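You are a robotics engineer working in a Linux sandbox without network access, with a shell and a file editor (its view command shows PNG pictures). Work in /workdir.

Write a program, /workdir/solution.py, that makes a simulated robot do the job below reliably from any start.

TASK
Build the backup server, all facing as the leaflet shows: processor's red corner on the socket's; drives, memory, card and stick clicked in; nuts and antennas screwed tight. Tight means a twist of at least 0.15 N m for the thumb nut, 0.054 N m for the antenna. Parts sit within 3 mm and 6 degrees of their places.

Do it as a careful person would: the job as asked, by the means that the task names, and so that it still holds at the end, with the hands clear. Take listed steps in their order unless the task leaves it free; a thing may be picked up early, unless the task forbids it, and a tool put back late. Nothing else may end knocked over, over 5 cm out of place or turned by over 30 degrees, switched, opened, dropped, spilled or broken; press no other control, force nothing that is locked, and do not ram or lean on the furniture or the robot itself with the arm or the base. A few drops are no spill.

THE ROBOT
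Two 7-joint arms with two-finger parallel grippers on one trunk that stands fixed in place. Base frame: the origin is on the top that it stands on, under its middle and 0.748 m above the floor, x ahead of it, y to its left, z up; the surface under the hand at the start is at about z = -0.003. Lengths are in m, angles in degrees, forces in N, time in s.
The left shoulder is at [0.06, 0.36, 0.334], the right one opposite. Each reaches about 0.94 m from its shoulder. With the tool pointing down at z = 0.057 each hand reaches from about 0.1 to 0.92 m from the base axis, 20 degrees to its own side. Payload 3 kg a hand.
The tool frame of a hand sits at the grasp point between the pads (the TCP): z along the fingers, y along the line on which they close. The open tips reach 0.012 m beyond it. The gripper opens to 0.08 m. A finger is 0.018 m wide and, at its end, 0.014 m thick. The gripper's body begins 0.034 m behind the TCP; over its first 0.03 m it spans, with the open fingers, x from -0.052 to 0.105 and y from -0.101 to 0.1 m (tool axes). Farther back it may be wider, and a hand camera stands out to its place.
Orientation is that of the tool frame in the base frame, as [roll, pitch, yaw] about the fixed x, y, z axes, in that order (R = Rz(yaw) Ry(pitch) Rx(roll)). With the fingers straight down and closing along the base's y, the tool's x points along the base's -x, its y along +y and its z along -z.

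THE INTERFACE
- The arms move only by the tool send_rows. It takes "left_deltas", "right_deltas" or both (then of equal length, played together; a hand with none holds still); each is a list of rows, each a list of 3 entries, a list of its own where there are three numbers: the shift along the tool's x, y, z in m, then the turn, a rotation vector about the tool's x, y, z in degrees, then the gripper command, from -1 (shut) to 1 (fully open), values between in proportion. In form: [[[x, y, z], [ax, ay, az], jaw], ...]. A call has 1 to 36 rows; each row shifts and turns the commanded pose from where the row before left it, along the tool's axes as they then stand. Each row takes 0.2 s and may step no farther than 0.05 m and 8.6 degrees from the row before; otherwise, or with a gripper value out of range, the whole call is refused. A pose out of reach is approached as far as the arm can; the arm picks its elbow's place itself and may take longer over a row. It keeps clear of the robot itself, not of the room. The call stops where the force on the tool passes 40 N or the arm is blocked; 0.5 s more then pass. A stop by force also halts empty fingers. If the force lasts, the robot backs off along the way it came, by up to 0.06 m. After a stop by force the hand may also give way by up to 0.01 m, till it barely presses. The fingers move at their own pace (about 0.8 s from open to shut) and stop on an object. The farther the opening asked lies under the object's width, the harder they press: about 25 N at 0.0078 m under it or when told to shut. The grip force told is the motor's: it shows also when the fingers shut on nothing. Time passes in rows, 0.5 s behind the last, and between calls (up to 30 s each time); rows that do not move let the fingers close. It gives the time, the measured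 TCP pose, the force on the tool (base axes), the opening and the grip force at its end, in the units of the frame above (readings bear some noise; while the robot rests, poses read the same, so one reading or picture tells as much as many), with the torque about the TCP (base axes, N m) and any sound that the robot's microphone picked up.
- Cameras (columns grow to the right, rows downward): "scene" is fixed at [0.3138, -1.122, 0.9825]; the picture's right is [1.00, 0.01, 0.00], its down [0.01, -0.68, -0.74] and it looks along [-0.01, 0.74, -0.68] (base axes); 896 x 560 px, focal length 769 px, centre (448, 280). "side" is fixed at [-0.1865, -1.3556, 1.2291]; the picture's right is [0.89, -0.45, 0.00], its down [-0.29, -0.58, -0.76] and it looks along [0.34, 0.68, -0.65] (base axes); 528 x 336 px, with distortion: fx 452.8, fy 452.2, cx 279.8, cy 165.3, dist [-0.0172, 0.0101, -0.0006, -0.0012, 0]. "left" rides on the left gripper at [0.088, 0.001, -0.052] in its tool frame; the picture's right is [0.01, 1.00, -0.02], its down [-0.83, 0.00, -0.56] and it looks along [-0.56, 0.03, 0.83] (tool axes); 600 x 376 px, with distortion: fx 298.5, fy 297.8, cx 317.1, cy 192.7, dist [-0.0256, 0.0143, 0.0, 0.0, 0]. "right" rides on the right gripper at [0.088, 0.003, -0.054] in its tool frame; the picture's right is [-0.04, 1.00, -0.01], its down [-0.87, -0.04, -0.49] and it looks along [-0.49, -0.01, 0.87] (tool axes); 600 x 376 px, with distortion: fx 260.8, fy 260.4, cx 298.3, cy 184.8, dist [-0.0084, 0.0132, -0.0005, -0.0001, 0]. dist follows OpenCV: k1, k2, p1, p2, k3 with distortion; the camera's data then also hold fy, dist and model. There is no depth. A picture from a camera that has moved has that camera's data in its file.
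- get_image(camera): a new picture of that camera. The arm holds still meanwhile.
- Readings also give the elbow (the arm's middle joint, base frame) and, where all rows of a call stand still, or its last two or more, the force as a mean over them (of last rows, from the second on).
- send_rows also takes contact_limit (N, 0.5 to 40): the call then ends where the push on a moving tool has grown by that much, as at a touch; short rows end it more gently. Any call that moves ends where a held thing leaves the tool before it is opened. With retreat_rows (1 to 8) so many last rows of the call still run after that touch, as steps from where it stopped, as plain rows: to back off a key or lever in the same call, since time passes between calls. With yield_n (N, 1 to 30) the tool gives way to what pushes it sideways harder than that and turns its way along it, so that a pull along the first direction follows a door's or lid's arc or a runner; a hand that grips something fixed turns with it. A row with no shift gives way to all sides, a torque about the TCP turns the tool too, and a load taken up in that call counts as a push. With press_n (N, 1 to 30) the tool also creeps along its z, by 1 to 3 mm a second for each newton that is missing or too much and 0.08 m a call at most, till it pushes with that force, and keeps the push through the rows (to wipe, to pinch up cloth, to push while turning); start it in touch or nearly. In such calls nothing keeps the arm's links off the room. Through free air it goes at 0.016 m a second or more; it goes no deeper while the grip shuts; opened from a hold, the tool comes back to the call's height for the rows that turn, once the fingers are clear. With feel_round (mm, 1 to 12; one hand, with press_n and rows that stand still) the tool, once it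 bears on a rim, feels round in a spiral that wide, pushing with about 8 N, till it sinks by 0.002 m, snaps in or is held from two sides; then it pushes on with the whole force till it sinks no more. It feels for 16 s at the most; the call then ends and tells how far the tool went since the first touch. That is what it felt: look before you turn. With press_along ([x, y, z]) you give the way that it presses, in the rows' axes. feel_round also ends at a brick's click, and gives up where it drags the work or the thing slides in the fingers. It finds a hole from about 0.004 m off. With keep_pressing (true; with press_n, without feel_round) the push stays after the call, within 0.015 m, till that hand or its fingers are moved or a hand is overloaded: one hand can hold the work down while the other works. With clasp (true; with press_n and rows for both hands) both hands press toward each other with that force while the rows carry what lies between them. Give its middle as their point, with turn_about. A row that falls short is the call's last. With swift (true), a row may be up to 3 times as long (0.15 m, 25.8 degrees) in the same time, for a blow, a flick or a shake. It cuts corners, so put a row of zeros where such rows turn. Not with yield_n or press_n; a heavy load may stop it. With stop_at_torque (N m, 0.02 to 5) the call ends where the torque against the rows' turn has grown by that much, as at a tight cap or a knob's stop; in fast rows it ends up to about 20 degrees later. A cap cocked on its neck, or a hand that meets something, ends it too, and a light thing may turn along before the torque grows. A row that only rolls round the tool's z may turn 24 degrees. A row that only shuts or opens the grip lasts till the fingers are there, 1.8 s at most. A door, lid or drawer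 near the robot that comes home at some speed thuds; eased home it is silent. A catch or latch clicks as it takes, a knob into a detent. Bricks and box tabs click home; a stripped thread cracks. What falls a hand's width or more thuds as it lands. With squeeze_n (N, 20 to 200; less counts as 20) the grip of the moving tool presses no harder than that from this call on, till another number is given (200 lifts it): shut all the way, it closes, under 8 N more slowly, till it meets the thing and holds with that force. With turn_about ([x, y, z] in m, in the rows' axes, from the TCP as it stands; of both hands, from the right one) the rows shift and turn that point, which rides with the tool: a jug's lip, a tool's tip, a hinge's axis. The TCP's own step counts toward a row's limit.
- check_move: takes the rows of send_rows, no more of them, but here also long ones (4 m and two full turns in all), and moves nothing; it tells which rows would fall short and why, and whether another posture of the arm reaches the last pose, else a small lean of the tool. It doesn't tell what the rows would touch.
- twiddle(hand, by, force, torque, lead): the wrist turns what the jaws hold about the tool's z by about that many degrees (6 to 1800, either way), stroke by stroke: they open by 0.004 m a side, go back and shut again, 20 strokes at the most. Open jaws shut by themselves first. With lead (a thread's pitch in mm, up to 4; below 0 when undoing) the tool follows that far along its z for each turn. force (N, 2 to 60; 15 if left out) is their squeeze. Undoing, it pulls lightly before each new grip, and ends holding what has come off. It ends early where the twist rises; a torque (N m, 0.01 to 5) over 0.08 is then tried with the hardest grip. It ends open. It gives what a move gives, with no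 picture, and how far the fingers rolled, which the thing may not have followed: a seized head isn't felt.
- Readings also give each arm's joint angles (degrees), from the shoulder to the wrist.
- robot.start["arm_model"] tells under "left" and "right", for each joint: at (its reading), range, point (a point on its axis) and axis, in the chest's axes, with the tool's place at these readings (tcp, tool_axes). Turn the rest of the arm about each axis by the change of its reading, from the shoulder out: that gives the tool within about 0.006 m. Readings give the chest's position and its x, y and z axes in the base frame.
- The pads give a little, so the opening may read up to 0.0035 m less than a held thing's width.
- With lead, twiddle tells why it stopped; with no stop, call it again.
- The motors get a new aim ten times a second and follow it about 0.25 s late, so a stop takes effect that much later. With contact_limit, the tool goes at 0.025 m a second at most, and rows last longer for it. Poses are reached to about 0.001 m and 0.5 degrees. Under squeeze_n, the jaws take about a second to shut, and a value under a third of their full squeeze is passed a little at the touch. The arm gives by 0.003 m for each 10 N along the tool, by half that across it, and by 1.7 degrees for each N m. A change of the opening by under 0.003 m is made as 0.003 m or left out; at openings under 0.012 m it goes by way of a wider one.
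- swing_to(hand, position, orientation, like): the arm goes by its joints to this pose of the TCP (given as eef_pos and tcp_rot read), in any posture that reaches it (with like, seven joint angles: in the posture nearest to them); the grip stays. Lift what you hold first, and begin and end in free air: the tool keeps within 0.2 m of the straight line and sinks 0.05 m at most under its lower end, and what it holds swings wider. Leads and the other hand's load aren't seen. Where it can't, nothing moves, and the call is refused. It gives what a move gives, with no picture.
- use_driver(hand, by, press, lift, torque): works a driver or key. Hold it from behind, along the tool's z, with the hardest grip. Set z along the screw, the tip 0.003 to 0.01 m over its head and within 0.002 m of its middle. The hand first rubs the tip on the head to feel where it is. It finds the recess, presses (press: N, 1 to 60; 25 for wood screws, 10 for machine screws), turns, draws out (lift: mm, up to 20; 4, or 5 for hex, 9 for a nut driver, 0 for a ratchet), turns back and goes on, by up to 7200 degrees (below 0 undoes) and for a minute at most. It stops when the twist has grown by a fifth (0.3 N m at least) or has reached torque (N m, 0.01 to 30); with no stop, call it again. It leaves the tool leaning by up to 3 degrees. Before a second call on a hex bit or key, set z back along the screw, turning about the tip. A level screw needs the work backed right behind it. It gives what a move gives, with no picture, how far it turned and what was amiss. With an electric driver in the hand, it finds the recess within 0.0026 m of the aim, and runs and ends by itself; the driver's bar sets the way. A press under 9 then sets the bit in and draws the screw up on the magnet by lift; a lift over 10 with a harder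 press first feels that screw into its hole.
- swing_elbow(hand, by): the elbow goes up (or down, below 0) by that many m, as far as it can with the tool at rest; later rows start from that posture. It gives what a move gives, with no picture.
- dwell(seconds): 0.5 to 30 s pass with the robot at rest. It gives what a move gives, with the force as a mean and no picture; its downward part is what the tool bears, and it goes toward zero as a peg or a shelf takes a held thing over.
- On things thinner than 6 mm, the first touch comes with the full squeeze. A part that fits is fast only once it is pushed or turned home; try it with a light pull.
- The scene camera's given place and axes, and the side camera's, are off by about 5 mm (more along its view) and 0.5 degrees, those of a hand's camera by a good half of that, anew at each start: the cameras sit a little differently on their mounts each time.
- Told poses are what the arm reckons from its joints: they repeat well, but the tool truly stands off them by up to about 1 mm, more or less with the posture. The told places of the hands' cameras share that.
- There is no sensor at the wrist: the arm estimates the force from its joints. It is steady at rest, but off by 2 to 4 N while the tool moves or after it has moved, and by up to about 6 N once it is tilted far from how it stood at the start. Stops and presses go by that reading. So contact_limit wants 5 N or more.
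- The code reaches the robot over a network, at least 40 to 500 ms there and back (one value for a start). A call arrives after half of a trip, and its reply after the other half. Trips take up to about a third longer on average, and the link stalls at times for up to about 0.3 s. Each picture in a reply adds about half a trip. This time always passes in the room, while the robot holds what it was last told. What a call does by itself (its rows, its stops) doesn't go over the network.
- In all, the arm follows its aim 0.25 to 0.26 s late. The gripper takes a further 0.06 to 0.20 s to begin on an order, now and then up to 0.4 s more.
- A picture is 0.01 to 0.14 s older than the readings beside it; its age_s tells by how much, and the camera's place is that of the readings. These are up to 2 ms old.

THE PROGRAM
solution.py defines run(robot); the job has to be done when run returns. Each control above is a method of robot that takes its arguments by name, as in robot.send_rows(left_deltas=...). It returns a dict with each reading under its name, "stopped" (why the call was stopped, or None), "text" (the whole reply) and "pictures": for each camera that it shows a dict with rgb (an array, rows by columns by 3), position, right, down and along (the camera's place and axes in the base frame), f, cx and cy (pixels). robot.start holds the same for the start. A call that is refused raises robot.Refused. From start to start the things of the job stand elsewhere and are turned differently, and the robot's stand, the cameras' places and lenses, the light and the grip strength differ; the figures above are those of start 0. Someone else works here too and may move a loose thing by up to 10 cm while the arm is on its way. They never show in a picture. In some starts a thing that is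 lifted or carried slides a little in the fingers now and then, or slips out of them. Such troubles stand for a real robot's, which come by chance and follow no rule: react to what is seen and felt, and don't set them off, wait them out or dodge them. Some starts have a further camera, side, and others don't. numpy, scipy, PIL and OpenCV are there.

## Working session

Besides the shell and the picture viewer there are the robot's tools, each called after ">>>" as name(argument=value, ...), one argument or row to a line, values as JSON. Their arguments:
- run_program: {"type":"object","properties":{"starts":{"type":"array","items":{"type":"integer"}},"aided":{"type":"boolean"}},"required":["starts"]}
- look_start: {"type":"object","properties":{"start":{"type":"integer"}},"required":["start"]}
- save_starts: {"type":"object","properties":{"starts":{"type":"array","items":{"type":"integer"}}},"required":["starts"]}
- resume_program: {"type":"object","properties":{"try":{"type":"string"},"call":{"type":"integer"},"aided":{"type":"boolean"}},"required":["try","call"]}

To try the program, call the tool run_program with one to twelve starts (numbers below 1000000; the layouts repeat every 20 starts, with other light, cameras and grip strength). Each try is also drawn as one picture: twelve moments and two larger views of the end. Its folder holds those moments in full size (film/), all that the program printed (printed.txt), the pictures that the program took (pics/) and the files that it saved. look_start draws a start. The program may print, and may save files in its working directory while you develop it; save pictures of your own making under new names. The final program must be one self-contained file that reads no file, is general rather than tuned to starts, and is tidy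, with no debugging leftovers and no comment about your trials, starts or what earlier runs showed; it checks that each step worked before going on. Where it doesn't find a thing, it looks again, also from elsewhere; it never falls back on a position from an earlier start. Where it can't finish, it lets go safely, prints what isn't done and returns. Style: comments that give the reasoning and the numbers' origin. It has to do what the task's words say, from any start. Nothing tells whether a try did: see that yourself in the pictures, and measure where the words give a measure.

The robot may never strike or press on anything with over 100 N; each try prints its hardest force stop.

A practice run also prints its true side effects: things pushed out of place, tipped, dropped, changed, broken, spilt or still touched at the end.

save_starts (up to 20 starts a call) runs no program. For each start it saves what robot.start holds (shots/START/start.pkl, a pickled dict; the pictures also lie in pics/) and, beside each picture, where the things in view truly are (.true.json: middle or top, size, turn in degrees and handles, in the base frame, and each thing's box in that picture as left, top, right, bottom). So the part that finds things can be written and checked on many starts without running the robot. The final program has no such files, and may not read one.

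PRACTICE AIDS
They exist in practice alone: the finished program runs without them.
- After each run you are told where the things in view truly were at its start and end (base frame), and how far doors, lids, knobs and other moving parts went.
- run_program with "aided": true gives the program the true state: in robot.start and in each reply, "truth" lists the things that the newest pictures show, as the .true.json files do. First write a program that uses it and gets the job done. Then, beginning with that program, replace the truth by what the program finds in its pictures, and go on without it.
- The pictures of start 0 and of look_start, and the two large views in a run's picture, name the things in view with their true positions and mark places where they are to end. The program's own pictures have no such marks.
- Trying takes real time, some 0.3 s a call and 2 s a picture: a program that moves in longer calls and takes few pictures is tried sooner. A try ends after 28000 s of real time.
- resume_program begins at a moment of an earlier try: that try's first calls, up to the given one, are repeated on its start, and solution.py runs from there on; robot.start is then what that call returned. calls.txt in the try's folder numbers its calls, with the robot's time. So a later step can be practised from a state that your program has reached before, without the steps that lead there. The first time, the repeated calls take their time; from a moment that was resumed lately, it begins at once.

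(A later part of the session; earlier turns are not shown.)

```bash
cd /workdir && cat src/40_vision.py
```

```text
# ---------------------------------------------------------------------------------------------
# Pictures, and fitting shapes to the edges in them
# ---------------------------------------------------------------------------------------------

# Hues drift by some 20 degrees, so a colour is only a direction among the logarithms of R, G and B.
COLOURS = {'red': (1, -0.8, -0.2), 'teal': (-1, 0.7, 0.3), 'green': (-0.7, 1, -0.3), 'yellow': (0.3, 0.7, -1),
           'steel': (-1.1, -0.7, 2), 'warm': (1.2, 0.8, -2), 'black': (-0.3, -0.3, 0)}


def ramp(value, zero, one):
    return np.clip((value - zero) / (one - zero), 0, 1)


class Mount:
    """Where a camera sits on its hand: as told, and the error of that once it is measured."""

    def __init__(self):
        self.readings, self.told, self.error = [], np.eye(4), np.eye(4)
        self.white = np.full(3, 130.0)

    def note(self, reading):
        """The tool's angles are told to 0.1 degrees only, so the mean of many readings is kept."""
        if len(self.readings) < 12:
            self.readings.append(reading)
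            self.told = shift(*np.median(self.readings, axis=0)[:3, 3])
            self.told[:3, :3] = Rotation.from_matrix(np.array(self.readings)[:, :3, :3]).mean().as_matrix()

    @property
    def pose(self):
        return self.told @ self.error


def fingers(tool, width):
    return [Body(FINGER, tool @ turn(z=angle) @ shift(y=width / 2)) for angle in (0, 180)]


def sample(image, pixels, how=cv2.INTER_CUBIC):
    pixels = np.float32(pixels)
    return cv2.remap(image, pixels[..., 0], pixels[..., 1], how, borderMode=cv2.BORDER_REPLICATE)


class View:
    """A hand camera's picture, freed of distortion; what the fingers cover is not valid."""

    def __init__(self, picture, mount, tool, width):
        self.mount = mount
        self.focal = np.array([picture['f'], picture.get('fy', picture['f'])])
        self.centre = np.array([picture['cx'], picture['cy']]) - 0.5    # told from the pixel's corner
        lens = np.array([[self.focal[0], 0, self.centre[0]], [0, self.focal[1], self.centre[1]], [0, 0, 1]])
        size = picture['rgb'].shape[1::-1]
        u, v = cv2.initUndistortRectifyMap(lens, np.float64(picture.get('dist', np.zeros(5))), None, lens, size,
                                           cv2.CV_32FC1)
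        plain = sample(np.float32(picture['rgb']), np.dstack([u, v]), cv2.INTER_LANCZOS4)
        self.rgb = cv2.GaussianBlur(plain.clip(0, 255), (0, 0), 0.6)
        self.valid = np.pad(((u > 3) & (v > 3) & (u < size[0] - 4) & (v < size[1] - 4))[3:-3, 3:-3], 3)
        self.told = shift(*1000 * np.asarray(picture['position']))
        self.told[:3, :3] = Rotation.from_matrix(np.c_[picture['right'], picture['down'], picture['along']]).as_matrix()
        self.slack = np.eye(4)          # what the arm's reckoning is off by in this one posture
        self.load = []                  # what the hand carries hides a part of the picture, too
        mount.note(inverse(tool) @ self.told)
        covered = np.zeros(self.valid.shape, np.uint8)
        for finger in fingers(self.tool, width):
            for corners in finger.world(FINGER.corners).reshape(-1, 8, 3):
                cv2.fillConvexPoly(covered, cv2.convexHull(np.int32(self.pixels(corners).clip(-5e3, 5e3))), 1)
        self.valid &= cv2.dilate(covered, np.ones((11, 11), np.uint8)) == 0

    @property
    def camera(self):
        return self.told @ self.mount.error @ self.slack

    @property
    def eye(self):
        return self.camera[:3, 3]

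    @property
    def tool(self):
        return self.told @ inverse(self.mount.told)

    def pixels(self, points):
        seen = apply(inverse(self.camera), points)
        return seen[..., :2] / np.maximum(seen[..., 2:], 1e-3) * self.focal + self.centre

    def index(self, pixels):
        whole = np.clip(np.round(pixels), 0, np.array(self.valid.shape[::-1]) - 1).astype(int)
        return whole[..., 1], whole[..., 0]

    def tint(self, pixels, colour):
        """How much of that colour the picture has at the pixels: 0 for white."""
        rgb = sample(self.rgb, pixels, cv2.INTER_LINEAR) + 8        # keeps the grain out of the dark
        return np.maximum(np.log(rgb / np.float32(self.mount.white + 8)) @ np.float32(COLOURS[colour]), -1)

    def sees(self, points, others=()):
        """Which points lie in the picture and behind none of the others."""
        seen = self.valid[self.index(self.pixels(points))]
        for body in (*self.load, *others):
            if seen.any():
                seen[seen] = ~body.hides(points[seen], self.eye)
        return seen

    def outline(self, body, others=()):
        """The numbers of the body's edge points that show here."""
        shape = body.shape
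        towards = unit(body.local(self.eye) - shape.points)
        one, other = (towards * shape.one).sum(1), (towards * shape.other).sum(1)
        shown = np.flatnonzero(np.where(shape.crease, np.maximum(one, other) > 0.1, (one > 0) != (other > 0)))
        lifted = body.world(shape.points[shown] + 0.5 * (shape.one[shown] + shape.other[shown]))
        return shown[self.sees(lifted, [body, *others])]


class Edges:
    """What one picture shows across a body's outline, up to `reach` pixels to either side.

    For each point and each offset, `place` is the offset of the picture's edge next to it and
    `trust` (0 to 1) says how distinct that edge is.
    """

    def __init__(self, view, body, shown, reach):
        shape = body.shape
        points = body.world(shape.points[shown])
        pixels = view.pixels(points)
        along = view.pixels(body.world(shape.points[shown] + shape.along[shown])) - pixels
        self.share = np.minimum(length(along) * shape.share[shown] / 3, 1)      # 3 pixels make one measure
        along = unit(along)
        across = along[:, ::-1] * [-1, 1]
        offsets = np.arange(-2 * reach - 2, 2 * reach + 3) / 2
        strip = pixels[:, None] + offsets[:, None] * across[:, None]
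        colour = sum(sample(view.rgb, strip + step * along[:, None]) for step in (-1.2, 0, 1.2)) / 3
        slope = length(colour[:, 2:] - colour[:, :-2])
        before, here, after = slope[:, :-2], slope[:, 1:-1], slope[:, 2:]
        offsets = offsets[2:-2]
        place = offsets + 0.25 * np.clip((before - after) / (before - 2 * here + after - 1e-6), -1, 1)
        strength = here / (3 + 0.06 * colour[:, 2:-2].mean(2))                  # against grain and shading
        trust = (here >= before) * (here > after) * strength ** 2 / (strength ** 2 + 1)
        trust *= view.valid[view.index(strip[:, 2:-2])]
        nearness = np.float32(1 / (1 + (offsets[:, None] - offsets) ** 2))
        best = (trust[:, None, :] * nearness).argmax(2)
        self.place, self.trust = np.take_along_axis(place, best, 1), np.take_along_axis(trust, best, 1)
        # Pixels across the edge for each mm, degree or unit of scale of the body or the camera.
        seen = apply(inverse(view.camera), points)
        pull = np.c_[across * view.focal, -(across * view.focal * seen[:, :2]).sum(1) / seen[:, 2]] / seen[:, 2:]
        self.by_camera = -np.c_[pull, np.radians(np.cross(seen, pull))]
        pull, lever = pull @ view.camera[:3, :3].T, points - body.pose[:3, 3]
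        self.by_body = np.c_[pull, np.radians(np.cross(lever, pull)), (pull * lever).sum(1)]


def edges_of(body, views, others, reach):
    shown = [view.outline(body, others) for view in views]
    return [Edges(view, body, numbers, reach) for view, numbers in zip(views, shown) if len(numbers)]


def best_step(edges, ways, reach, tries):
    """The sum of the `ways` (rows of 7, one standard deviation each) that lays the outline on edges.

    Like edges lie side by side (fins, slots), so the robust fit starts from many random sums.
    """
    place, trust, share, moves = (np.concatenate([getattr(e, name) for e in edges])
                                  for name in ('place', 'trust', 'share', 'by_body'))
    moves = moves @ ways.T
    count, free = moves.shape
    squares = (moves[:, :, None] * moves[:, None, :]).reshape(count, -1)
    steps = np.random.default_rng(0).normal(size=(tries, free)) * np.linspace(0, 1.2, tries)[:, None] ** 0.3
    for width in (3, 2, 2, 1.5, 1.5, 1, 1, 1):
        offsets = steps @ moves.T
        at = np.arange(count), np.clip(np.round(2 * (offsets + reach)), 0, 4 * reach).astype(int)
        weight = share * trust[at] / (1 + ((place[at] - offsets) / width) ** 2) ** 2
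        stiffness = (weight @ squares).reshape(-1, free, free) + np.eye(free)
        steps = np.linalg.solve(stiffness, ((weight * place[at]) @ moves)[..., None])[..., 0]
    best = (weight.sum(1) - 0.5 * (steps ** 2).sum(1)).argmax()
    return steps[best] @ ways, weight[best].sum() / (share.sum() + 5)      # a few points prove little


def leeway(place=0.0, height=0.0, lean=0.0, yaw=0.0, scale=0.0):
    return np.diag([place, place, height, lean, lean, yaw, scale])


def fit(body, views, ways, others=(), tries=60):
    """The body moved onto the pictures' edges, and the share of its outline that they bear out."""
    rough = edges_of(body, views, others, 1)
    if not rough:
        return body, 0.0
    doubt = np.percentile(length(np.vstack([e.by_body for e in rough]) @ ways.T), 90)
    score = 0.0
    for reach, count in ((int(min(3 + 2.5 * doubt, 20)), tries), (3, 1), (3, 1)):
        edges = edges_of(body, views, others, reach)
        if not edges:
            return body, 0.0
        step, score = best_step(edges, ways, reach, count)
        body = Body(body.shape, nudged(body.pose, step, body.pose[:3, 3]), body.scale * (1 + step[6]))
    return body, score


def calibrate(server, views, ways):
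    """Fit the server's pose and scale together with the errors of the cameras' mounts.

    The mounts are told some 3 mm and 0.3 degrees off, far more than a slot's play. Each picture is
    first laid on the server by itself; the joint fit then hands that slack over to the mounts.
    """
    mounts = list(dict.fromkeys(view.mount for view in views))
    scores = []
    for view in views:
        alone, score = fit(server, [view], ways, tries=200)
        view.slack = view.slack @ inverse(view.camera) @ server.pose @ inverse(alone.pose) @ view.camera
        scores.append(score)
    used = [view for view, score in zip(views, scores) if score > 0.65 * np.median(scores)]
    first = 7 + 6 * len(mounts)
    for loose in (8, 4, 2, 1, 1, 1, 1, 1):
        errors = [mount.error for mount in mounts] + [view.slack for view in used]
        state = np.concatenate([np.zeros(7)] + [np.r_[error[:3, 3], rotvec(error)] for error in errors])
        spread = np.r_[10, 10, 10, 1e-3, 1e-3, 5, 0.05, np.tile(np.repeat([3, 0.5], 3), len(mounts)),
                       np.tile(np.repeat([0.25, 0.05], 3), len(used)) * loose]
        stiffness, load = np.diag(spread ** -2), -state / spread ** 2
        for number, view in enumerate(used):
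            for edges in edges_of(server, [view], (), 2):
                off = edges.place[:, 4]
                weight = edges.share * edges.trust[:, 4] / (1 + off ** 2) ** 2
                moves = np.c_[edges.by_body, edges.by_camera, edges.by_camera]
                at = np.r_[:7, 7 + 6 * mounts.index(view.mount) + np.r_[:6], first + 6 * number + np.r_[:6]]
                stiffness[np.ix_(at, at)] += moves.T @ (moves * weight[:, None])
                load[at] += moves.T @ (weight * off)
        step = np.linalg.solve(stiffness, load)
        server = Body(SERVER, nudged(server.pose, step, server.pose[:3, 3]), server.scale * (1 + step[6]))
        changes = [shift(*change[:3]) @ turn(*change[3:]) for change in step[7:].reshape(-1, 6)]
        for mount, change in zip(mounts, changes):
            mount.error = mount.error @ change
        for view, change in zip(used, changes[len(mounts):]):
            view.slack = view.slack @ change
    for view in views:
        view.slack = np.eye(4)
    return server
```

```bash
cd /workdir && cat src/45_find.py src/50_arm.py
```

```text
# ---------------------------------------------------------------------------------------------
# Finding things
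# ---------------------------------------------------------------------------------------------

WORK_AREA = (40, 680, -640, 640)        # x and y of the table in front of the robot
LIKELY, SURE = 0.32, 0.55               # shares of an outline: clutter bears out a quarter of any
MAP_STEP = 2                            # about a pixel and a half in the survey


def level(area, z, step=MAP_STEP):
    x, y = np.meshgrid(np.arange(area[0], area[1] + 1, step), np.arange(area[2], area[3] + 1, step))
    return np.dstack([x, y, np.full(x.shape, float(z))])


def area_round(point, reach):
    return point[0] - reach, point[0] + reach, point[1] - reach, point[1] + reach


def read_map(values, area, points):
    return sample(values, (points[..., :2] - area[::2]) / MAP_STEP, cv2.INTER_LINEAR)


def turned_pattern(pattern, yaw):
    middle = (len(pattern) - 1) / 2
    return cv2.warpAffine(np.float32(pattern), cv2.getRotationMatrix2D((middle, middle), -yaw, 1), pattern.shape)


def overlay(views, grid, colour):
    """How much of the colour the pictures agree on at the grid's points, and where two or more see."""
    pixels = [view.pixels(grid) for view in views]
    valid = np.array([view.valid[view.index(at)] for view, at in zip(views, pixels)])
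    tints = np.array([view.tint(at, colour) for view, at in zip(views, pixels)])
    count = np.float32(np.maximum(valid.sum(0), 1))
    mean = (valid * tints).sum(0) / count
    return mean - 0.7 * np.sqrt((valid * (tints - mean) ** 2).sum(0) / count), count > 1


def find_server(views):
    """The server, to some 4 mm: the bare green of its board is looked for in a map from above."""
    grid = level((0, 640, -440, 440), PRINT_TOP - 4, 4)
    green = np.float32(ramp(overlay(views, grid, 'green')[0], -0.1, 0.4))
    points, sky, tried = level((-180, 180) * 2, 0, 4).reshape(-1, 3), 1e4 * UP, []
    for scale in (0.93, 0.97, 1.01, 1.05):
        under, over = (SERVER.hides(points / scale + (PRINT_TOP + up) * UP, sky).reshape(91, 91) for up in (-1, 1))
        for yaw in range(0, 360, 2):
            match = cv2.matchTemplate(green, turned_pattern(under & ~over, yaw), cv2.TM_CCOEFF_NORMED)
            _, score, _, (column, row) = cv2.minMaxLoc(match)
            tried.append((score, *grid[row + 45, column + 45, :2], yaw, scale))
    _, x, y, yaw, scale = max(tried)
    return Body(SERVER, shift(x, y, -4) @ turn(z=yaw), scale)


def find_leaflet(views, table):
    """The leaflet, which the hands must keep clear of, by the two dark pictures in its lowest row."""
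    strip = level((-400, 400, 4, 96), 0, 4)
    x, y, _ = np.moveaxis(level((-200, 200, 4, 96), 0, 4), 2, 0)
    dark = np.float32((abs(x - 119) < 56) & (abs(y - 46) < 35) | (abs(x + 42) / 60 + abs(y - 50) / 36 < 1))
    tried = []
    for ahead, yaw in itertools.product(range(400, 680, 10), range(-20, 21, 5)):
        pose = shift(ahead, 0, table) @ turn(z=yaw)
        match = cv2.matchTemplate(overlay(views, apply(pose @ LEAN_BACK, strip), 'black')[0], dark, cv2.TM_CCOEFF_NORMED)
        tried.append((match.max(), pose @ shift(y=200 - 4 * match.argmax())))
    return fit(Body(LEAFLET, max(tried, key=lambda pair: pair[0])[1]), views, leeway(6, 2, 0, 3))[0]


def balance(server, views):
    """Take the tops of the memory slots as each camera's white."""
    spots = server.world([(x + dx, y + dy, MEMORY.rim + 0.2)
                          for x, y in MEMORY_SLOTS for dx in range(-30, 31, 10) for dy in (-4, 4)])
    for mount in {view.mount for view in views}:
        colours = [view.rgb[view.index(view.pixels(spots[view.sees(spots, [server])]))]
                   for view in views if view.mount is mount]
        mount.white = np.median(np.vstack(colours + [mount.white]), axis=0)


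def find_ground(views, server):
    """A map of the work area: 1 on table and mats, 0 on the trays, the leaflet and the robot.

    Table and mats are pale and warm. Patches of that under 20 mm do not count, and holes in it under
    140 mm are what stands there.
    """
    grid = level(WORK_AREA, server.pose[2, 3] + MAT / 2)
    warm, seen = overlay(views, grid, 'warm')
    usual = np.median(warm[seen])
    bare = seen & (warm > min(0.35 * usual, 0.25)) & (warm < usual + 1.3) | (Body(TRAY, server.pose, 1.1).distance(grid) < 10)
    small, large = (cv2.getStructuringElement(cv2.MORPH_ELLIPSE, (size // MAP_STEP + 1,) * 2) for size in (20, 140))
    _, patches = cv2.connectedComponents(cv2.morphologyEx(np.uint8(bare), cv2.MORPH_OPEN, small))
    wide = (patches > 0) & (np.bincount(patches.flat)[patches] * MAP_STEP ** 2 > 120 ** 2)
    return cv2.morphologyEx(np.pad(np.uint8(wide), 40), cv2.MORPH_CLOSE, large)[40:-40, 40:-40]


def guesses(body, colour, depths, views, area, weight):
    """Likely places of the body (shifted level and turned about the vertical), with their contrast.

    A point on the body has its colour from all sides; a point in the air beside it only from some.
    So the pictures are laid over each other in planes some `depths` under its top, and these maps
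    are searched for its cross-sections. They have to stand out to both sides, as no mere edge does.
    """
    top, reach = body.corners[:, 2].max(), length(body.corners[:, :2]).max()
    places, half = level(area, 0), MAP_STEP * int(reach / MAP_STEP + 6)
    yaws = np.arange(0, 180, np.degrees(1.5 * MAP_STEP / reach))
    match = np.zeros((len(yaws), 2, *places.shape[:2]), np.float32)
    for depth in depths:
        agreed, seen = overlay(views, level(area, top - depth), colour)
        weight = weight * cv2.erode(np.uint8(seen), np.ones((7, 7)))
        around = level((-half, half) * 2, top - depth)
        outside = body.distance(around) / MAP_STEP
        inner, rim = ramp(outside, 0.5, -0.5), (outside > 1) & (outside < 4)
        for j, side in enumerate((rim & (around[..., 1] >= 0), rim & (around[..., 1] <= 0))):
            for i, yaw in enumerate(yaws):
                match[i, j] += cv2.filter2D(agreed, -1, turned_pattern(inner / inner.sum() - side / side.sum(), yaw))
    match = match.min(1) * np.float32(weight / len(depths))
    best, found = match.max(0), []
    for i, j in np.argwhere((best == cv2.dilate(best, np.ones((9, 9)))) & (best > 0.15)):
        pose = shift(*places[i, j]) @ turn(z=yaws[match[:, i, j].argmax()])
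        on, off = (read_map(agreed, area, apply(pose, around[None, zone]))
                   for zone in (inner > 0.9 * inner.max(), (outside > 2.5) & (outside < 5.5)))
        contrast = min(best[i, j], on.mean() - np.percentile(off, 88))
        if contrast > 0.08:
            found.append((body.at(pose @ body.pose), contrast))
    return found


def resting(kind, scale, attitude, z):
    """A part in that attitude, with its middle over the origin and its lowest point at z."""
    body = Body(kind.shape, attitude, scale)
    return body.at(shift(*-body.middle[:2], z - body.corners[:, 2].min()) @ attitude)


def stands_free(body, others):
    """Whether the body is neither in nor under another. Any bluish edge could pass for the cell."""
    margin = 6 if body.shape is CELL.shape else -1
    return not any(body.gap(other) < margin or other.hides(body.middle[None], 1e4 * UP)[0] for other in others)


def search(kind, views, area, server, ground, known, lying=False):
    """Parts of that kind in the area, apart from the known bodies, as (merit, body), the best first.

    Colour proposes them, and their edges have to bear them out.
    """
    table = server.pose[2, 3]
    weight = read_map(ground, WORK_AREA, level(area, 0))
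    floors = (0, MAT, PEDESTAL) if kind is PROCESSOR else (0, MAT)
    attitudes, depths = ((FRONT, BACK), (3 if kind.tight else 1,)) if lying else ((np.eye(4),), kind.depths)
    proposed = [guess for floor in floors for attitude in attitudes for guess in guesses(
        resting(kind, server.scale, attitude, table + floor * server.scale), kind.colour, depths, views, area, weight)]
    free = (guess for guess in sorted(proposed, key=lambda guess: -guess[1]) if stands_free(guess[0], known))
    found = []
    for body, contrast in itertools.islice(free, (4 + 2 * len(kind.places)) * len(floors)):
        body, score = fit(body, views, leeway(1.5, 0.4, 0.2, 120 / kind.shape.radius), known, 20)
        found.append((score * np.sqrt(min(contrast / 0.3, 1)), body))
        body.note = contrast, score #dev
    return sorted(found, key=lambda pair: -pair[0])


def faced(kind, body, views, others):
    """The body turned so that its red corner, chip or label lies where the pictures show it."""
    def evidence(turned):
        points = turned.world(kind.front)
        seen = [view.tint(view.pixels(points[None]), 'red')[0] @ [1, -1]
                for view in views if view.sees(points, [turned, *others]).all()
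                and (kind is PROCESSOR or unit(view.eye - points[0]) @ turned.pose[:3, 1] < -0.2)]
        return np.median(seen) if seen else 0.22        # a mark shows 0.5 or more, a plain face nothing

    if not kind.front:
        return body
    turns = range(0, 360, 90 if kind is PROCESSOR else 180)
    faced.note = [round(float(evidence(body.at(body.pose @ turn(z=angle)))), 2) for angle in turns] #dev
    return max((body.at(body.pose @ turn(z=angle)) for angle in turns), key=evidence)


class Part:
    def __init__(self, kind):
        self.kind = kind
        self.body = None            # None while it is not found
        self.last_seen = None
        self.seat = None            # its pose on the server, once it has entered its seat
        self.home = False
        self.passed_over = 0

    def lose(self):
        self.last_seen, self.body, self.seat = self.body.middle, None, None


class Scene:
    """What is known of the things on the table."""

    def __init__(self):
        self.server = self.leaflet = self.ground = None
        self.other_hand = []        # while it holds out a part
        self.parts = [Part(kind) for kind in PLAINEST_FIRST for _ in kind.places]

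    def bodies(self, *but):
        found = [part.body for part in self.parts if part not in but] + [self.server, self.leaflet] + self.other_hand
        return [body for body in found if body is not None and body not in but]

    def room(self, bodies, but=None):
        return min((one.gap(other) for one in bodies for other in self.bodies(but)), default=np.inf)

    def seat(self, kind, place, angle):
        return shift(*np.r_[place, kind.floor] * self.server.scale) @ turn(z=kind.yaw + angle)

    def put_server(self, server):
        self.server = server
        for part in self.parts:
            if part.seat is not None:
                part.body = part.body.at(server.pose @ part.seat)

    def find_missing(self, views, area):
        for kind in PLAINEST_FIRST:
            upright = lying = None
            for part in [part for part in self.parts if part.kind is kind and part.body is None]:
                known = self.bodies()
                upright = upright or search(kind, views, area, self.server, self.ground, known)
                found = [pair for pair in upright if stands_free(pair[1], known)]
                if not found or found[0][0] < SURE:
                    lying = lying or search(kind, views, area, self.server, self.ground, known, lying=True)
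                    found += [pair for pair in lying if stands_free(pair[1], known)]
                merit, body = max(found, key=lambda pair: pair[0], default=(0, None))
                if merit > LIKELY:
                    part.body = faced(kind, body, views, known)
                log('  found', kind.name, round(merit, 2), part.body and (np.array(body.note), true_error(part)), quiet=merit > .45) #dev

# ---------------------------------------------------------------------------------------------
# An arm
# ---------------------------------------------------------------------------------------------

ROW_SHIFT, ROW_TURN, ROWS_A_CALL = 45.0, 8.0, 36     # a little inside the interface's limits
WIDEST = 80.0
WRIST_BEHIND_TCP, WRIST_CRANK = 207.0, 88.0          # from the arm's model
NEAREST = 320.0                                      # of the wrist to the shoulder; the elbow ends at 300
EASY_STRETCH, FULL_STRETCH = 690.0, 718.0            # from the shoulder to the forearm's end
OTHER_SHOULDER = 250.0                               # nearer to it, the wrist meets the other arm
TWIST_MIDDLE = -45.0                                 # the last joint runs from -209 to 119


class Trouble(Exception):
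    """Something did not go as planned; the text says what."""


def tool_pose(place, heading=0.0, pitch=0.0):
    """Fingers down. At heading 0 the camera is on the robot's side; a pitch below 0 lifts it."""
    return shift(*place) @ turn(z=heading) @ turn(y=180 - pitch)


def heading_of(pose):
    """The tool's turn about the vertical, apart from its lean."""
    return np.degrees(np.arctan2(-pose[0, 1] - pose[1, 0], pose[1, 1] - pose[0, 0]))


def line(start, end, step=ROW_SHIFT):
    way, roll = end[:3, 3] - start[:3, 3], rotvec(inverse(start) @ end)
    count = int(max(length(way) / step, length(roll) / ROW_TURN)) + 1
    return [shift(*way * k / count) @ start @ turn(*roll * k / count) for k in range(1, count + 1)]


class Arm:
    def __init__(self, robot, name):
        self.robot, self.name = robot, name
        self.side = 1 if name == 'left' else -1
        self.reply = robot.start
        self.shoulder = 1000 * (np.array(robot.start['chest position']) + robot.start['arm_model'][name]['point'][0])
        self.opening, self.heard = WIDEST, ''
        self.aim, self.trust = self.pose, 1
        self.mount = Mount()
        self.look()                                     # tells where the camera sits

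    @property
    def pose(self):
        pose = shift(*1000 * np.array(self.reply[self.name + '_eef_pos']))
        pose[:3, :3] = Rotation.from_euler('xyz', self.reply[self.name + '_tcp_rot'], degrees=True).as_matrix()
        return pose

    @property
    def width(self):
        return 1000 * self.reply[self.name + '_gripper_width']

    @property
    def force(self):
        return np.array(self.reply[self.name + '_force'])

    def call(self, control, **arguments):
        """Use a control. Gives the reason if it was stopped."""
        try:
            self.reply = getattr(self.robot, control)(**arguments)
        except self.robot.Refused as refusal:
            raise Trouble(str(refusal)) from refusal
        self.heard += str(self.reply.get('heard') or '')
        if control != 'send_rows' or self.reply['stopped']:
            self.aim, self.trust = self.pose, 0
        if self.reply['stopped'] and 'asked' not in self.reply['stopped'] or self.reply.get('heard') and 'snap' not in self.reply['heard']: log('  STOP', str(self.reply['stopped'])[:110], self.reply.get('heard'), self.pose[:3, 3].round()) #dev
        return self.reply['stopped']

    def correct_aim(self):
        """Rows start from the commanded pose, which is not told; a free hand stands at it.

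        The joints move in least steps, so one reading is some 0.3 mm off, and several are averaged.
        """
        off = inverse(self.aim) @ self.pose
        self.trust = 1 if (apart(self.aim, self.pose) > (2.5, 1.2)).any() else min(self.trust + 1, 4)
        self.aim = self.aim @ shift(*off[:3, 3] / self.trust) @ turn(*rotvec(off) / self.trust)

    def rows(self, poses, start):
        """One row for each pose, rounded as the robot rounds them so that no error adds up."""
        rows = []
        for pose in poses:
            step = inverse(start) @ pose
            move, roll = step[:3, 3].round(1), rotvec(step).round(1)
            rows.append([(move / 1000).tolist(), roll.tolist(), 2 * self.opening / WIDEST - 1])
            start = start @ shift(*move) @ turn(*roll)
        return rows, start

    def follow(self, poses, step=ROW_SHIFT, free=True, **options):
        """Go through the poses on straight lines. Gives the reason if the arm was stopped."""
        poses = [pose for a, b in zip([self.aim] + poses, poses) for pose in line(a, b, step)]
        for first in range(0, len(poses), ROWS_A_CALL):
            if first and (apart(self.aim, poses[first - 1]) > (4, 0.5)).any():
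                return 'the hand fell short'
            rows, aim = self.rows(poses[first:first + ROWS_A_CALL], self.aim)
            stopped = self.call('send_rows', **{self.name + '_deltas': rows}, **options)
            if stopped:
                return stopped
            self.aim = aim
            if free:
                self.correct_aim()
        return None

    def move(self, poses, step=ROW_SHIFT):
        """Go through free air, and make sure of the arrival."""
        for way in (poses, poses[-1:]):
            stopped = self.follow(way, step)
            off = apart(self.pose, poses[-1]).max()
            if stopped or off > 15:
                break
            if off < 2.5:
                return
        raise Trouble(stopped or 'the hand fell short')

    def feel_to(self, pose, step, limit):
        """Go straight towards the pose till the push has grown by the limit (N). True at a touch."""
        way = unit((pose - self.aim)[:3, 3])
        stopped = self.follow([pose], step, free=False, contact_limit=limit)
        if stopped and 'the force on the tool' not in stopped:      # a hard touch may pass 40 N for a moment
            raise Trouble(stopped)
        if stopped and 'as was asked' in stopped:                   # the commanded pose stays on the line
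            self.aim, self.trust = shift(*way * (way @ (self.pose - pose)[:3, 3])) @ pose, 1
        return bool(stopped)

    def lean_on(self, pose):
        """Aim at a pose beyond a touch: the arm gives like a spring."""
        stopped = self.follow([pose, pose], 2, free=False)
        if stopped:
            raise Trouble(stopped)

    def swing(self, pose):
        """Go to the pose with the elbow up, from which the arm has the most room to all sides."""
        bearing = np.degrees(self.polar(pose)[0])
        angles = Rotation.from_matrix(pose[:3, :3]).as_euler('xyz', degrees=True)
        self.call('swing_to', hand=self.name, position=(pose[:3, 3] / 1000).tolist(), orientation=angles.tolist(),
                  like=[float(bearing), -20, 0, 140, 0, 60, 0])

    def set_jaws(self, opening):
        self.opening = min(opening, WIDEST)
        self.follow([self.aim], free=False)

    def polar(self, pose):
        """A pose as bearing and distance from the shoulder, height, unwrapped heading and lean."""
        place, wrist = pose[:3, 3] - self.shoulder, self.wrist(pose)
        middle = np.degrees(np.arctan2(wrist[1], wrist[0])) + self.side * TWIST_MIDDLE
        heading = middle + wrap(heading_of(pose) - middle)
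        lean = rotvec(pose @ inverse(tool_pose(place, heading)))
        return np.r_[np.arctan2(place[1], place[0]), length(place[:2]), pose[2, 3], heading, lean]

    def wrist(self, pose):
        return (pose[:3, 3] - WRIST_BEHIND_TCP * pose[:3, 2] - self.shoulder)[:2]

    def twist(self, pose):
        """About how far the last joint is from the middle of its range."""
        return wrap(heading_of(pose) - np.degrees(np.arctan2(*self.wrist(pose)[::-1])) - self.side * TWIST_MIDDLE)

    def stretch(self, pose):
        """The distance from the shoulder to the forearm's end, which is cranked off the tool's axis."""
        x, y, z = apply(inverse(pose), self.shoulder)
        return np.hypot(np.hypot(x, y) - WRIST_CRANK, z + WRIST_BEHIND_TCP)

    def strain(self, pose):
        """The level shift that would bring the wrist into easy reach, and clear of the other arm."""
        own = self.wrist(pose)
        other = own + (0, 2 * self.shoulder[1])
        return (unit(own) * (max(NEAREST - length(own), 0) - max(self.stretch(pose) - EASY_STRETCH, 0))
                + unit(other) * max(OTHER_SHOULDER - length(other), 0))

    def effort(self, pose):
        """A cost that grows towards the limits of elbow and last joint."""
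        if self.stretch(pose) > FULL_STRETCH:
            return np.inf
        distance, twist = length(self.wrist(pose)), abs(self.twist(pose))
        return (2 * length(self.strain(pose)) + 3 * max(0, 285 - distance)
                + 0.02 * distance + 0.03 * twist + 2 * max(0, twist - 130))

    def eased(self, pose, part=1.0):
        """The pose with the tool leant about the TCP so that the wrist is in easy reach."""
        strain = self.strain(pose)
        lean = part * np.degrees(np.arcsin(min(length(strain) / WRIST_BEHIND_TCP, 0.7)))
        return nudged(pose, np.r_[0, 0, 0, lean * np.cross(UP, np.r_[unit(strain), 0])], pose[:3, 3])

    def route(self, start, end, height=0.0):
        """Up to that height at least, round the shoulder (turning as the last joint allows), and down."""
        a, b = self.polar(start), self.polar(end)
        corners = [a, *(np.r_[over[:2], max(over[2], height), over[3:]] for over in (a, b)), b]
        poses = []
        for one, other in zip(corners, corners[1:]):
            change = other - one
            way = length([change[0] * max(a[1], b[1]), change[1], change[2]])
            count = int(np.ceil(max(way / ROW_SHIFT, length(change[3:]) / ROW_TURN) * 1.02 - 1e-3))
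            for bearing, distance, z, heading, *lean in np.linspace(one, other, count + 1)[1:]:
                place = np.r_[self.shoulder[:2] + distance * np.array([np.cos(bearing), np.sin(bearing)]), z]
                away = min(length(place - pose[:3, 3]) for pose in (start, end))
                poses.append(self.eased(shift(*place) @ turn(*lean) @ tool_pose((0, 0, 0), heading), min(away / 60, 1)))
        return poses or [end]

    def reaches(self, poses):
        """Whether the arm can go through the poses from where it is."""
        picked = [poses[i] for i in sorted(set(np.linspace(len(poses) - 1, 0, ROWS_A_CALL).round().astype(int)))]
        try:
            reply = self.robot.check_move(**{self.name + '_deltas': self.rows(picked, self.aim)[0]})
        except self.robot.Refused:
            return False
        return 'fall short' not in reply['text']

    def hand(self, pose, opening):
        return [Body(PALM, pose), Body(CAMERA, pose @ self.mount.pose)] + fingers(pose, opening)

    def look(self):
        return View(self.robot.get_image(camera=self.name)['pictures'][self.name], self.mount, self.pose, self.width)

    def viewpoint(self, target, distance, heading, slant):
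        """The tool's pose whose camera looks at the target, `slant` degrees off straight down."""
        camera = self.mount.pose
        pose = tool_pose((0, 0, 0), heading, slant - np.degrees(np.arctan2(-camera[0, 2], camera[2, 2])))
        return shift(*target - apply(pose @ camera, [0, 0, distance])) @ pose
```

```bash
cd /workdir && cat src/55_grip.py
```

```text
# ---------------------------------------------------------------------------------------------
# Ways to hold a part
# ---------------------------------------------------------------------------------------------

BETWEEN_PADS = np.stack(np.meshgrid(np.linspace(-8, 8, 7), np.arange(-45, 45.1, 0.25), (-4, 2, 8, 10, 11.5)),
                        axis=-1).reshape(-1, 3)
SIDES = [turn(), turn(x=180), turn(x=90), turn(x=-90), turn(y=90), turn(y=-90)]
MEETING_PLACE = (380, 0, 330)       # in easy reach of both hands, and over the leaflet's top
HOPELESS = 400                      # of an arm's effort


@dataclass(eq=False)
class Grip:
    """A hand on a part, in the part's frame."""

    arm: Arm
    part: Part
    hold: np.ndarray                # the tool's pose
    lift: np.ndarray                # the shift that takes the fingers off it
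    width: float
    opening: float
    cost: float
    seat: np.ndarray = None         # where it goes in the server's frame; None if to the other hand

    @property
    def tool(self):
        return self.part.body.pose @ self.hold

    @property
    def hover(self):
        return self.part.body.pose @ shift(*self.lift) @ self.hold

    def hand(self, pose, opening):
        return self.arm.hand(pose @ self.hold, opening)


def grips_at(arms, part, base, headings, pitches, cost=0.0):
    """The grips that have the fingertips at `base`, a pose in the part's frame with z towards the hand."""
    body = part.body.at(np.eye(4))
    clear = apply(inverse(base), body.corners)[:, 2].max() + 10
    for heading, pitch in itertools.product(headings, pitches):
        over_tips = TIP * np.cos(np.radians(pitch)) + 9 * abs(np.sin(np.radians(pitch)))
        tool = tool_pose((0, 0, over_tips), heading, pitch)
        met = BETWEEN_PADS[body.distance(apply(base @ tool, BETWEEN_PADS)) < 0.1, 1]
        if len(met) and np.ptp(met) < WIDEST - 5:
            tool, width = tool @ shift(y=(met.min() + met.max()) / 2), np.ptp(met)
            edge_on = part.kind.clicks and width < 12           # the camera cannot watch that hold
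            for arm in arms:
                yield Grip(arm, part, base @ tool, clear * base[:3, 2], width, min(width + 12, WIDEST),
                           cost + 1.2 * abs(pitch) + 25 * edge_on)


def grips_from_top(arms, part, seats, server, higher=(0,)):
    """The grips with which a part can go into one of the seats. What is screwed is held in line."""
    kind = part.kind
    for more in higher:
        for grip in grips_at(arms, part, shift(z=kind.tips * server.scale + more), range(0, 360, kind.headings),
                             [0] if kind.tight else range(-60, 61, 10), 5 * more):
            for seat in seats:
                yield replace(grip, seat=seat,
                              cost=grip.cost + grip.arm.effort(server.pose @ seat @ grip.hold, bool(kind.tight)))


def grips_from_above(arms, part):
    """The grips that pick a part up however it lies, some off its middle to leave the other hand room."""
    body = part.body
    for side, across in itertools.product(SIDES, (0, 90)):
        if (body.pose @ side)[2, 2] > 0.6:
            frame = shift(*body.shape.middle * body.scale) @ side @ turn(z=across)
            long, _, high = np.ptp(apply(inverse(frame), body.shape.corners), axis=0)
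            depth = min(high * body.scale - 0.3, 20) - high * body.scale / 2
            for along in np.arange(-30, 31, 7.5):               # at 7.5 a pad still covers a round part's middle
                if abs(along) < 0.48 * long:
                    yield from grips_at(arms, part, frame @ shift(along, 0, -depth), (0, 180), range(-45, 46, 15),
                                        0.5 * abs(along))


def with_room(grips, scene):
    """Those grips for which the hand has room where the part is, the easiest first."""
    cramped = []
    for cost, grip in sorted(((grip.cost + grip.arm.effort(grip.tool), grip) for grip in grips), key=lambda pair: pair[0]):
        if cost > HOPELESS:
            break
        room = scene.room(grip.hand(grip.part.body.pose, grip.opening), grip.part)
        if room < 3:
            grip.opening = min(grip.width + 6, WIDEST)
            room = scene.room(grip.hand(grip.part.body.pose, grip.opening), grip.part)
        grip.note = round(cost), round(room, 1) #dev
        if room >= 3:
            yield grip
        elif room > 0:
            cramped.append(grip)
    yield from cramped


def fits_at_seat(grip, scene):
    return scene.room(grip.hand(scene.server.pose @ grip.seat, grip.width + 5), grip.part) > 0


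def meetings(giver, takers):
    """Each (taker, the part's pose between the hands) that keeps the hands apart, the easiest first."""
    def pose_for(taker, swivel):
        one, other = giver.hold[:3, 2], taker.hold[:3, 2]
        across = unit(other - one + 1e-3) * giver.arm.side      # each hand comes from its own side,
        ahead = unit(np.cross(across, -one - other + 0.05 * (giver.hold[:3, 0] + taker.hold[:3, 0] + 0.1)))
        pose = shift(*-giver.hold[:3, 3])                       # and both alike from above
        pose[:3] = np.array([ahead, across, np.cross(ahead, across)]) @ pose[:3]
        return shift(*MEETING_PLACE) @ turn(z=swivel) @ pose

    found = []
    for taker in takers:
        giving, taking = giver.hand(np.eye(4), giver.width + 3), taker.hand(np.eye(4), taker.width + 3)
        if giving[0].gap(taking[0]) > 4:
            gap = min(one.gap(other) for one in giving for other in taking)
            for pose in [pose_for(taker, swivel) for swivel in (0, 30, -30) if gap > 1.5]:
                effort = giver.arm.effort(pose @ giver.hold) + taker.arm.effort(pose @ taker.hold)
                found.append((taker.cost + effort - 4 * min(gap, 6), taker, pose))
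    return [option[1:] for option in sorted(found, key=lambda option: option[0])]


def slides(tool, body, spread):
    """The ways for `fit` in which a held body may be off: mm along and degrees about the tool's axes."""
    lever, axes = body.pose[:3, 3] - tool[:3, 3], tool[:3, :3].T
    ways = [np.r_[axis, 0, 0, 0, 0] for axis in axes] + [np.r_[np.cross(np.radians(axis), lever), axis, 0] for axis in axes]
    return np.array(ways) * np.array(spread)[:, None]
```

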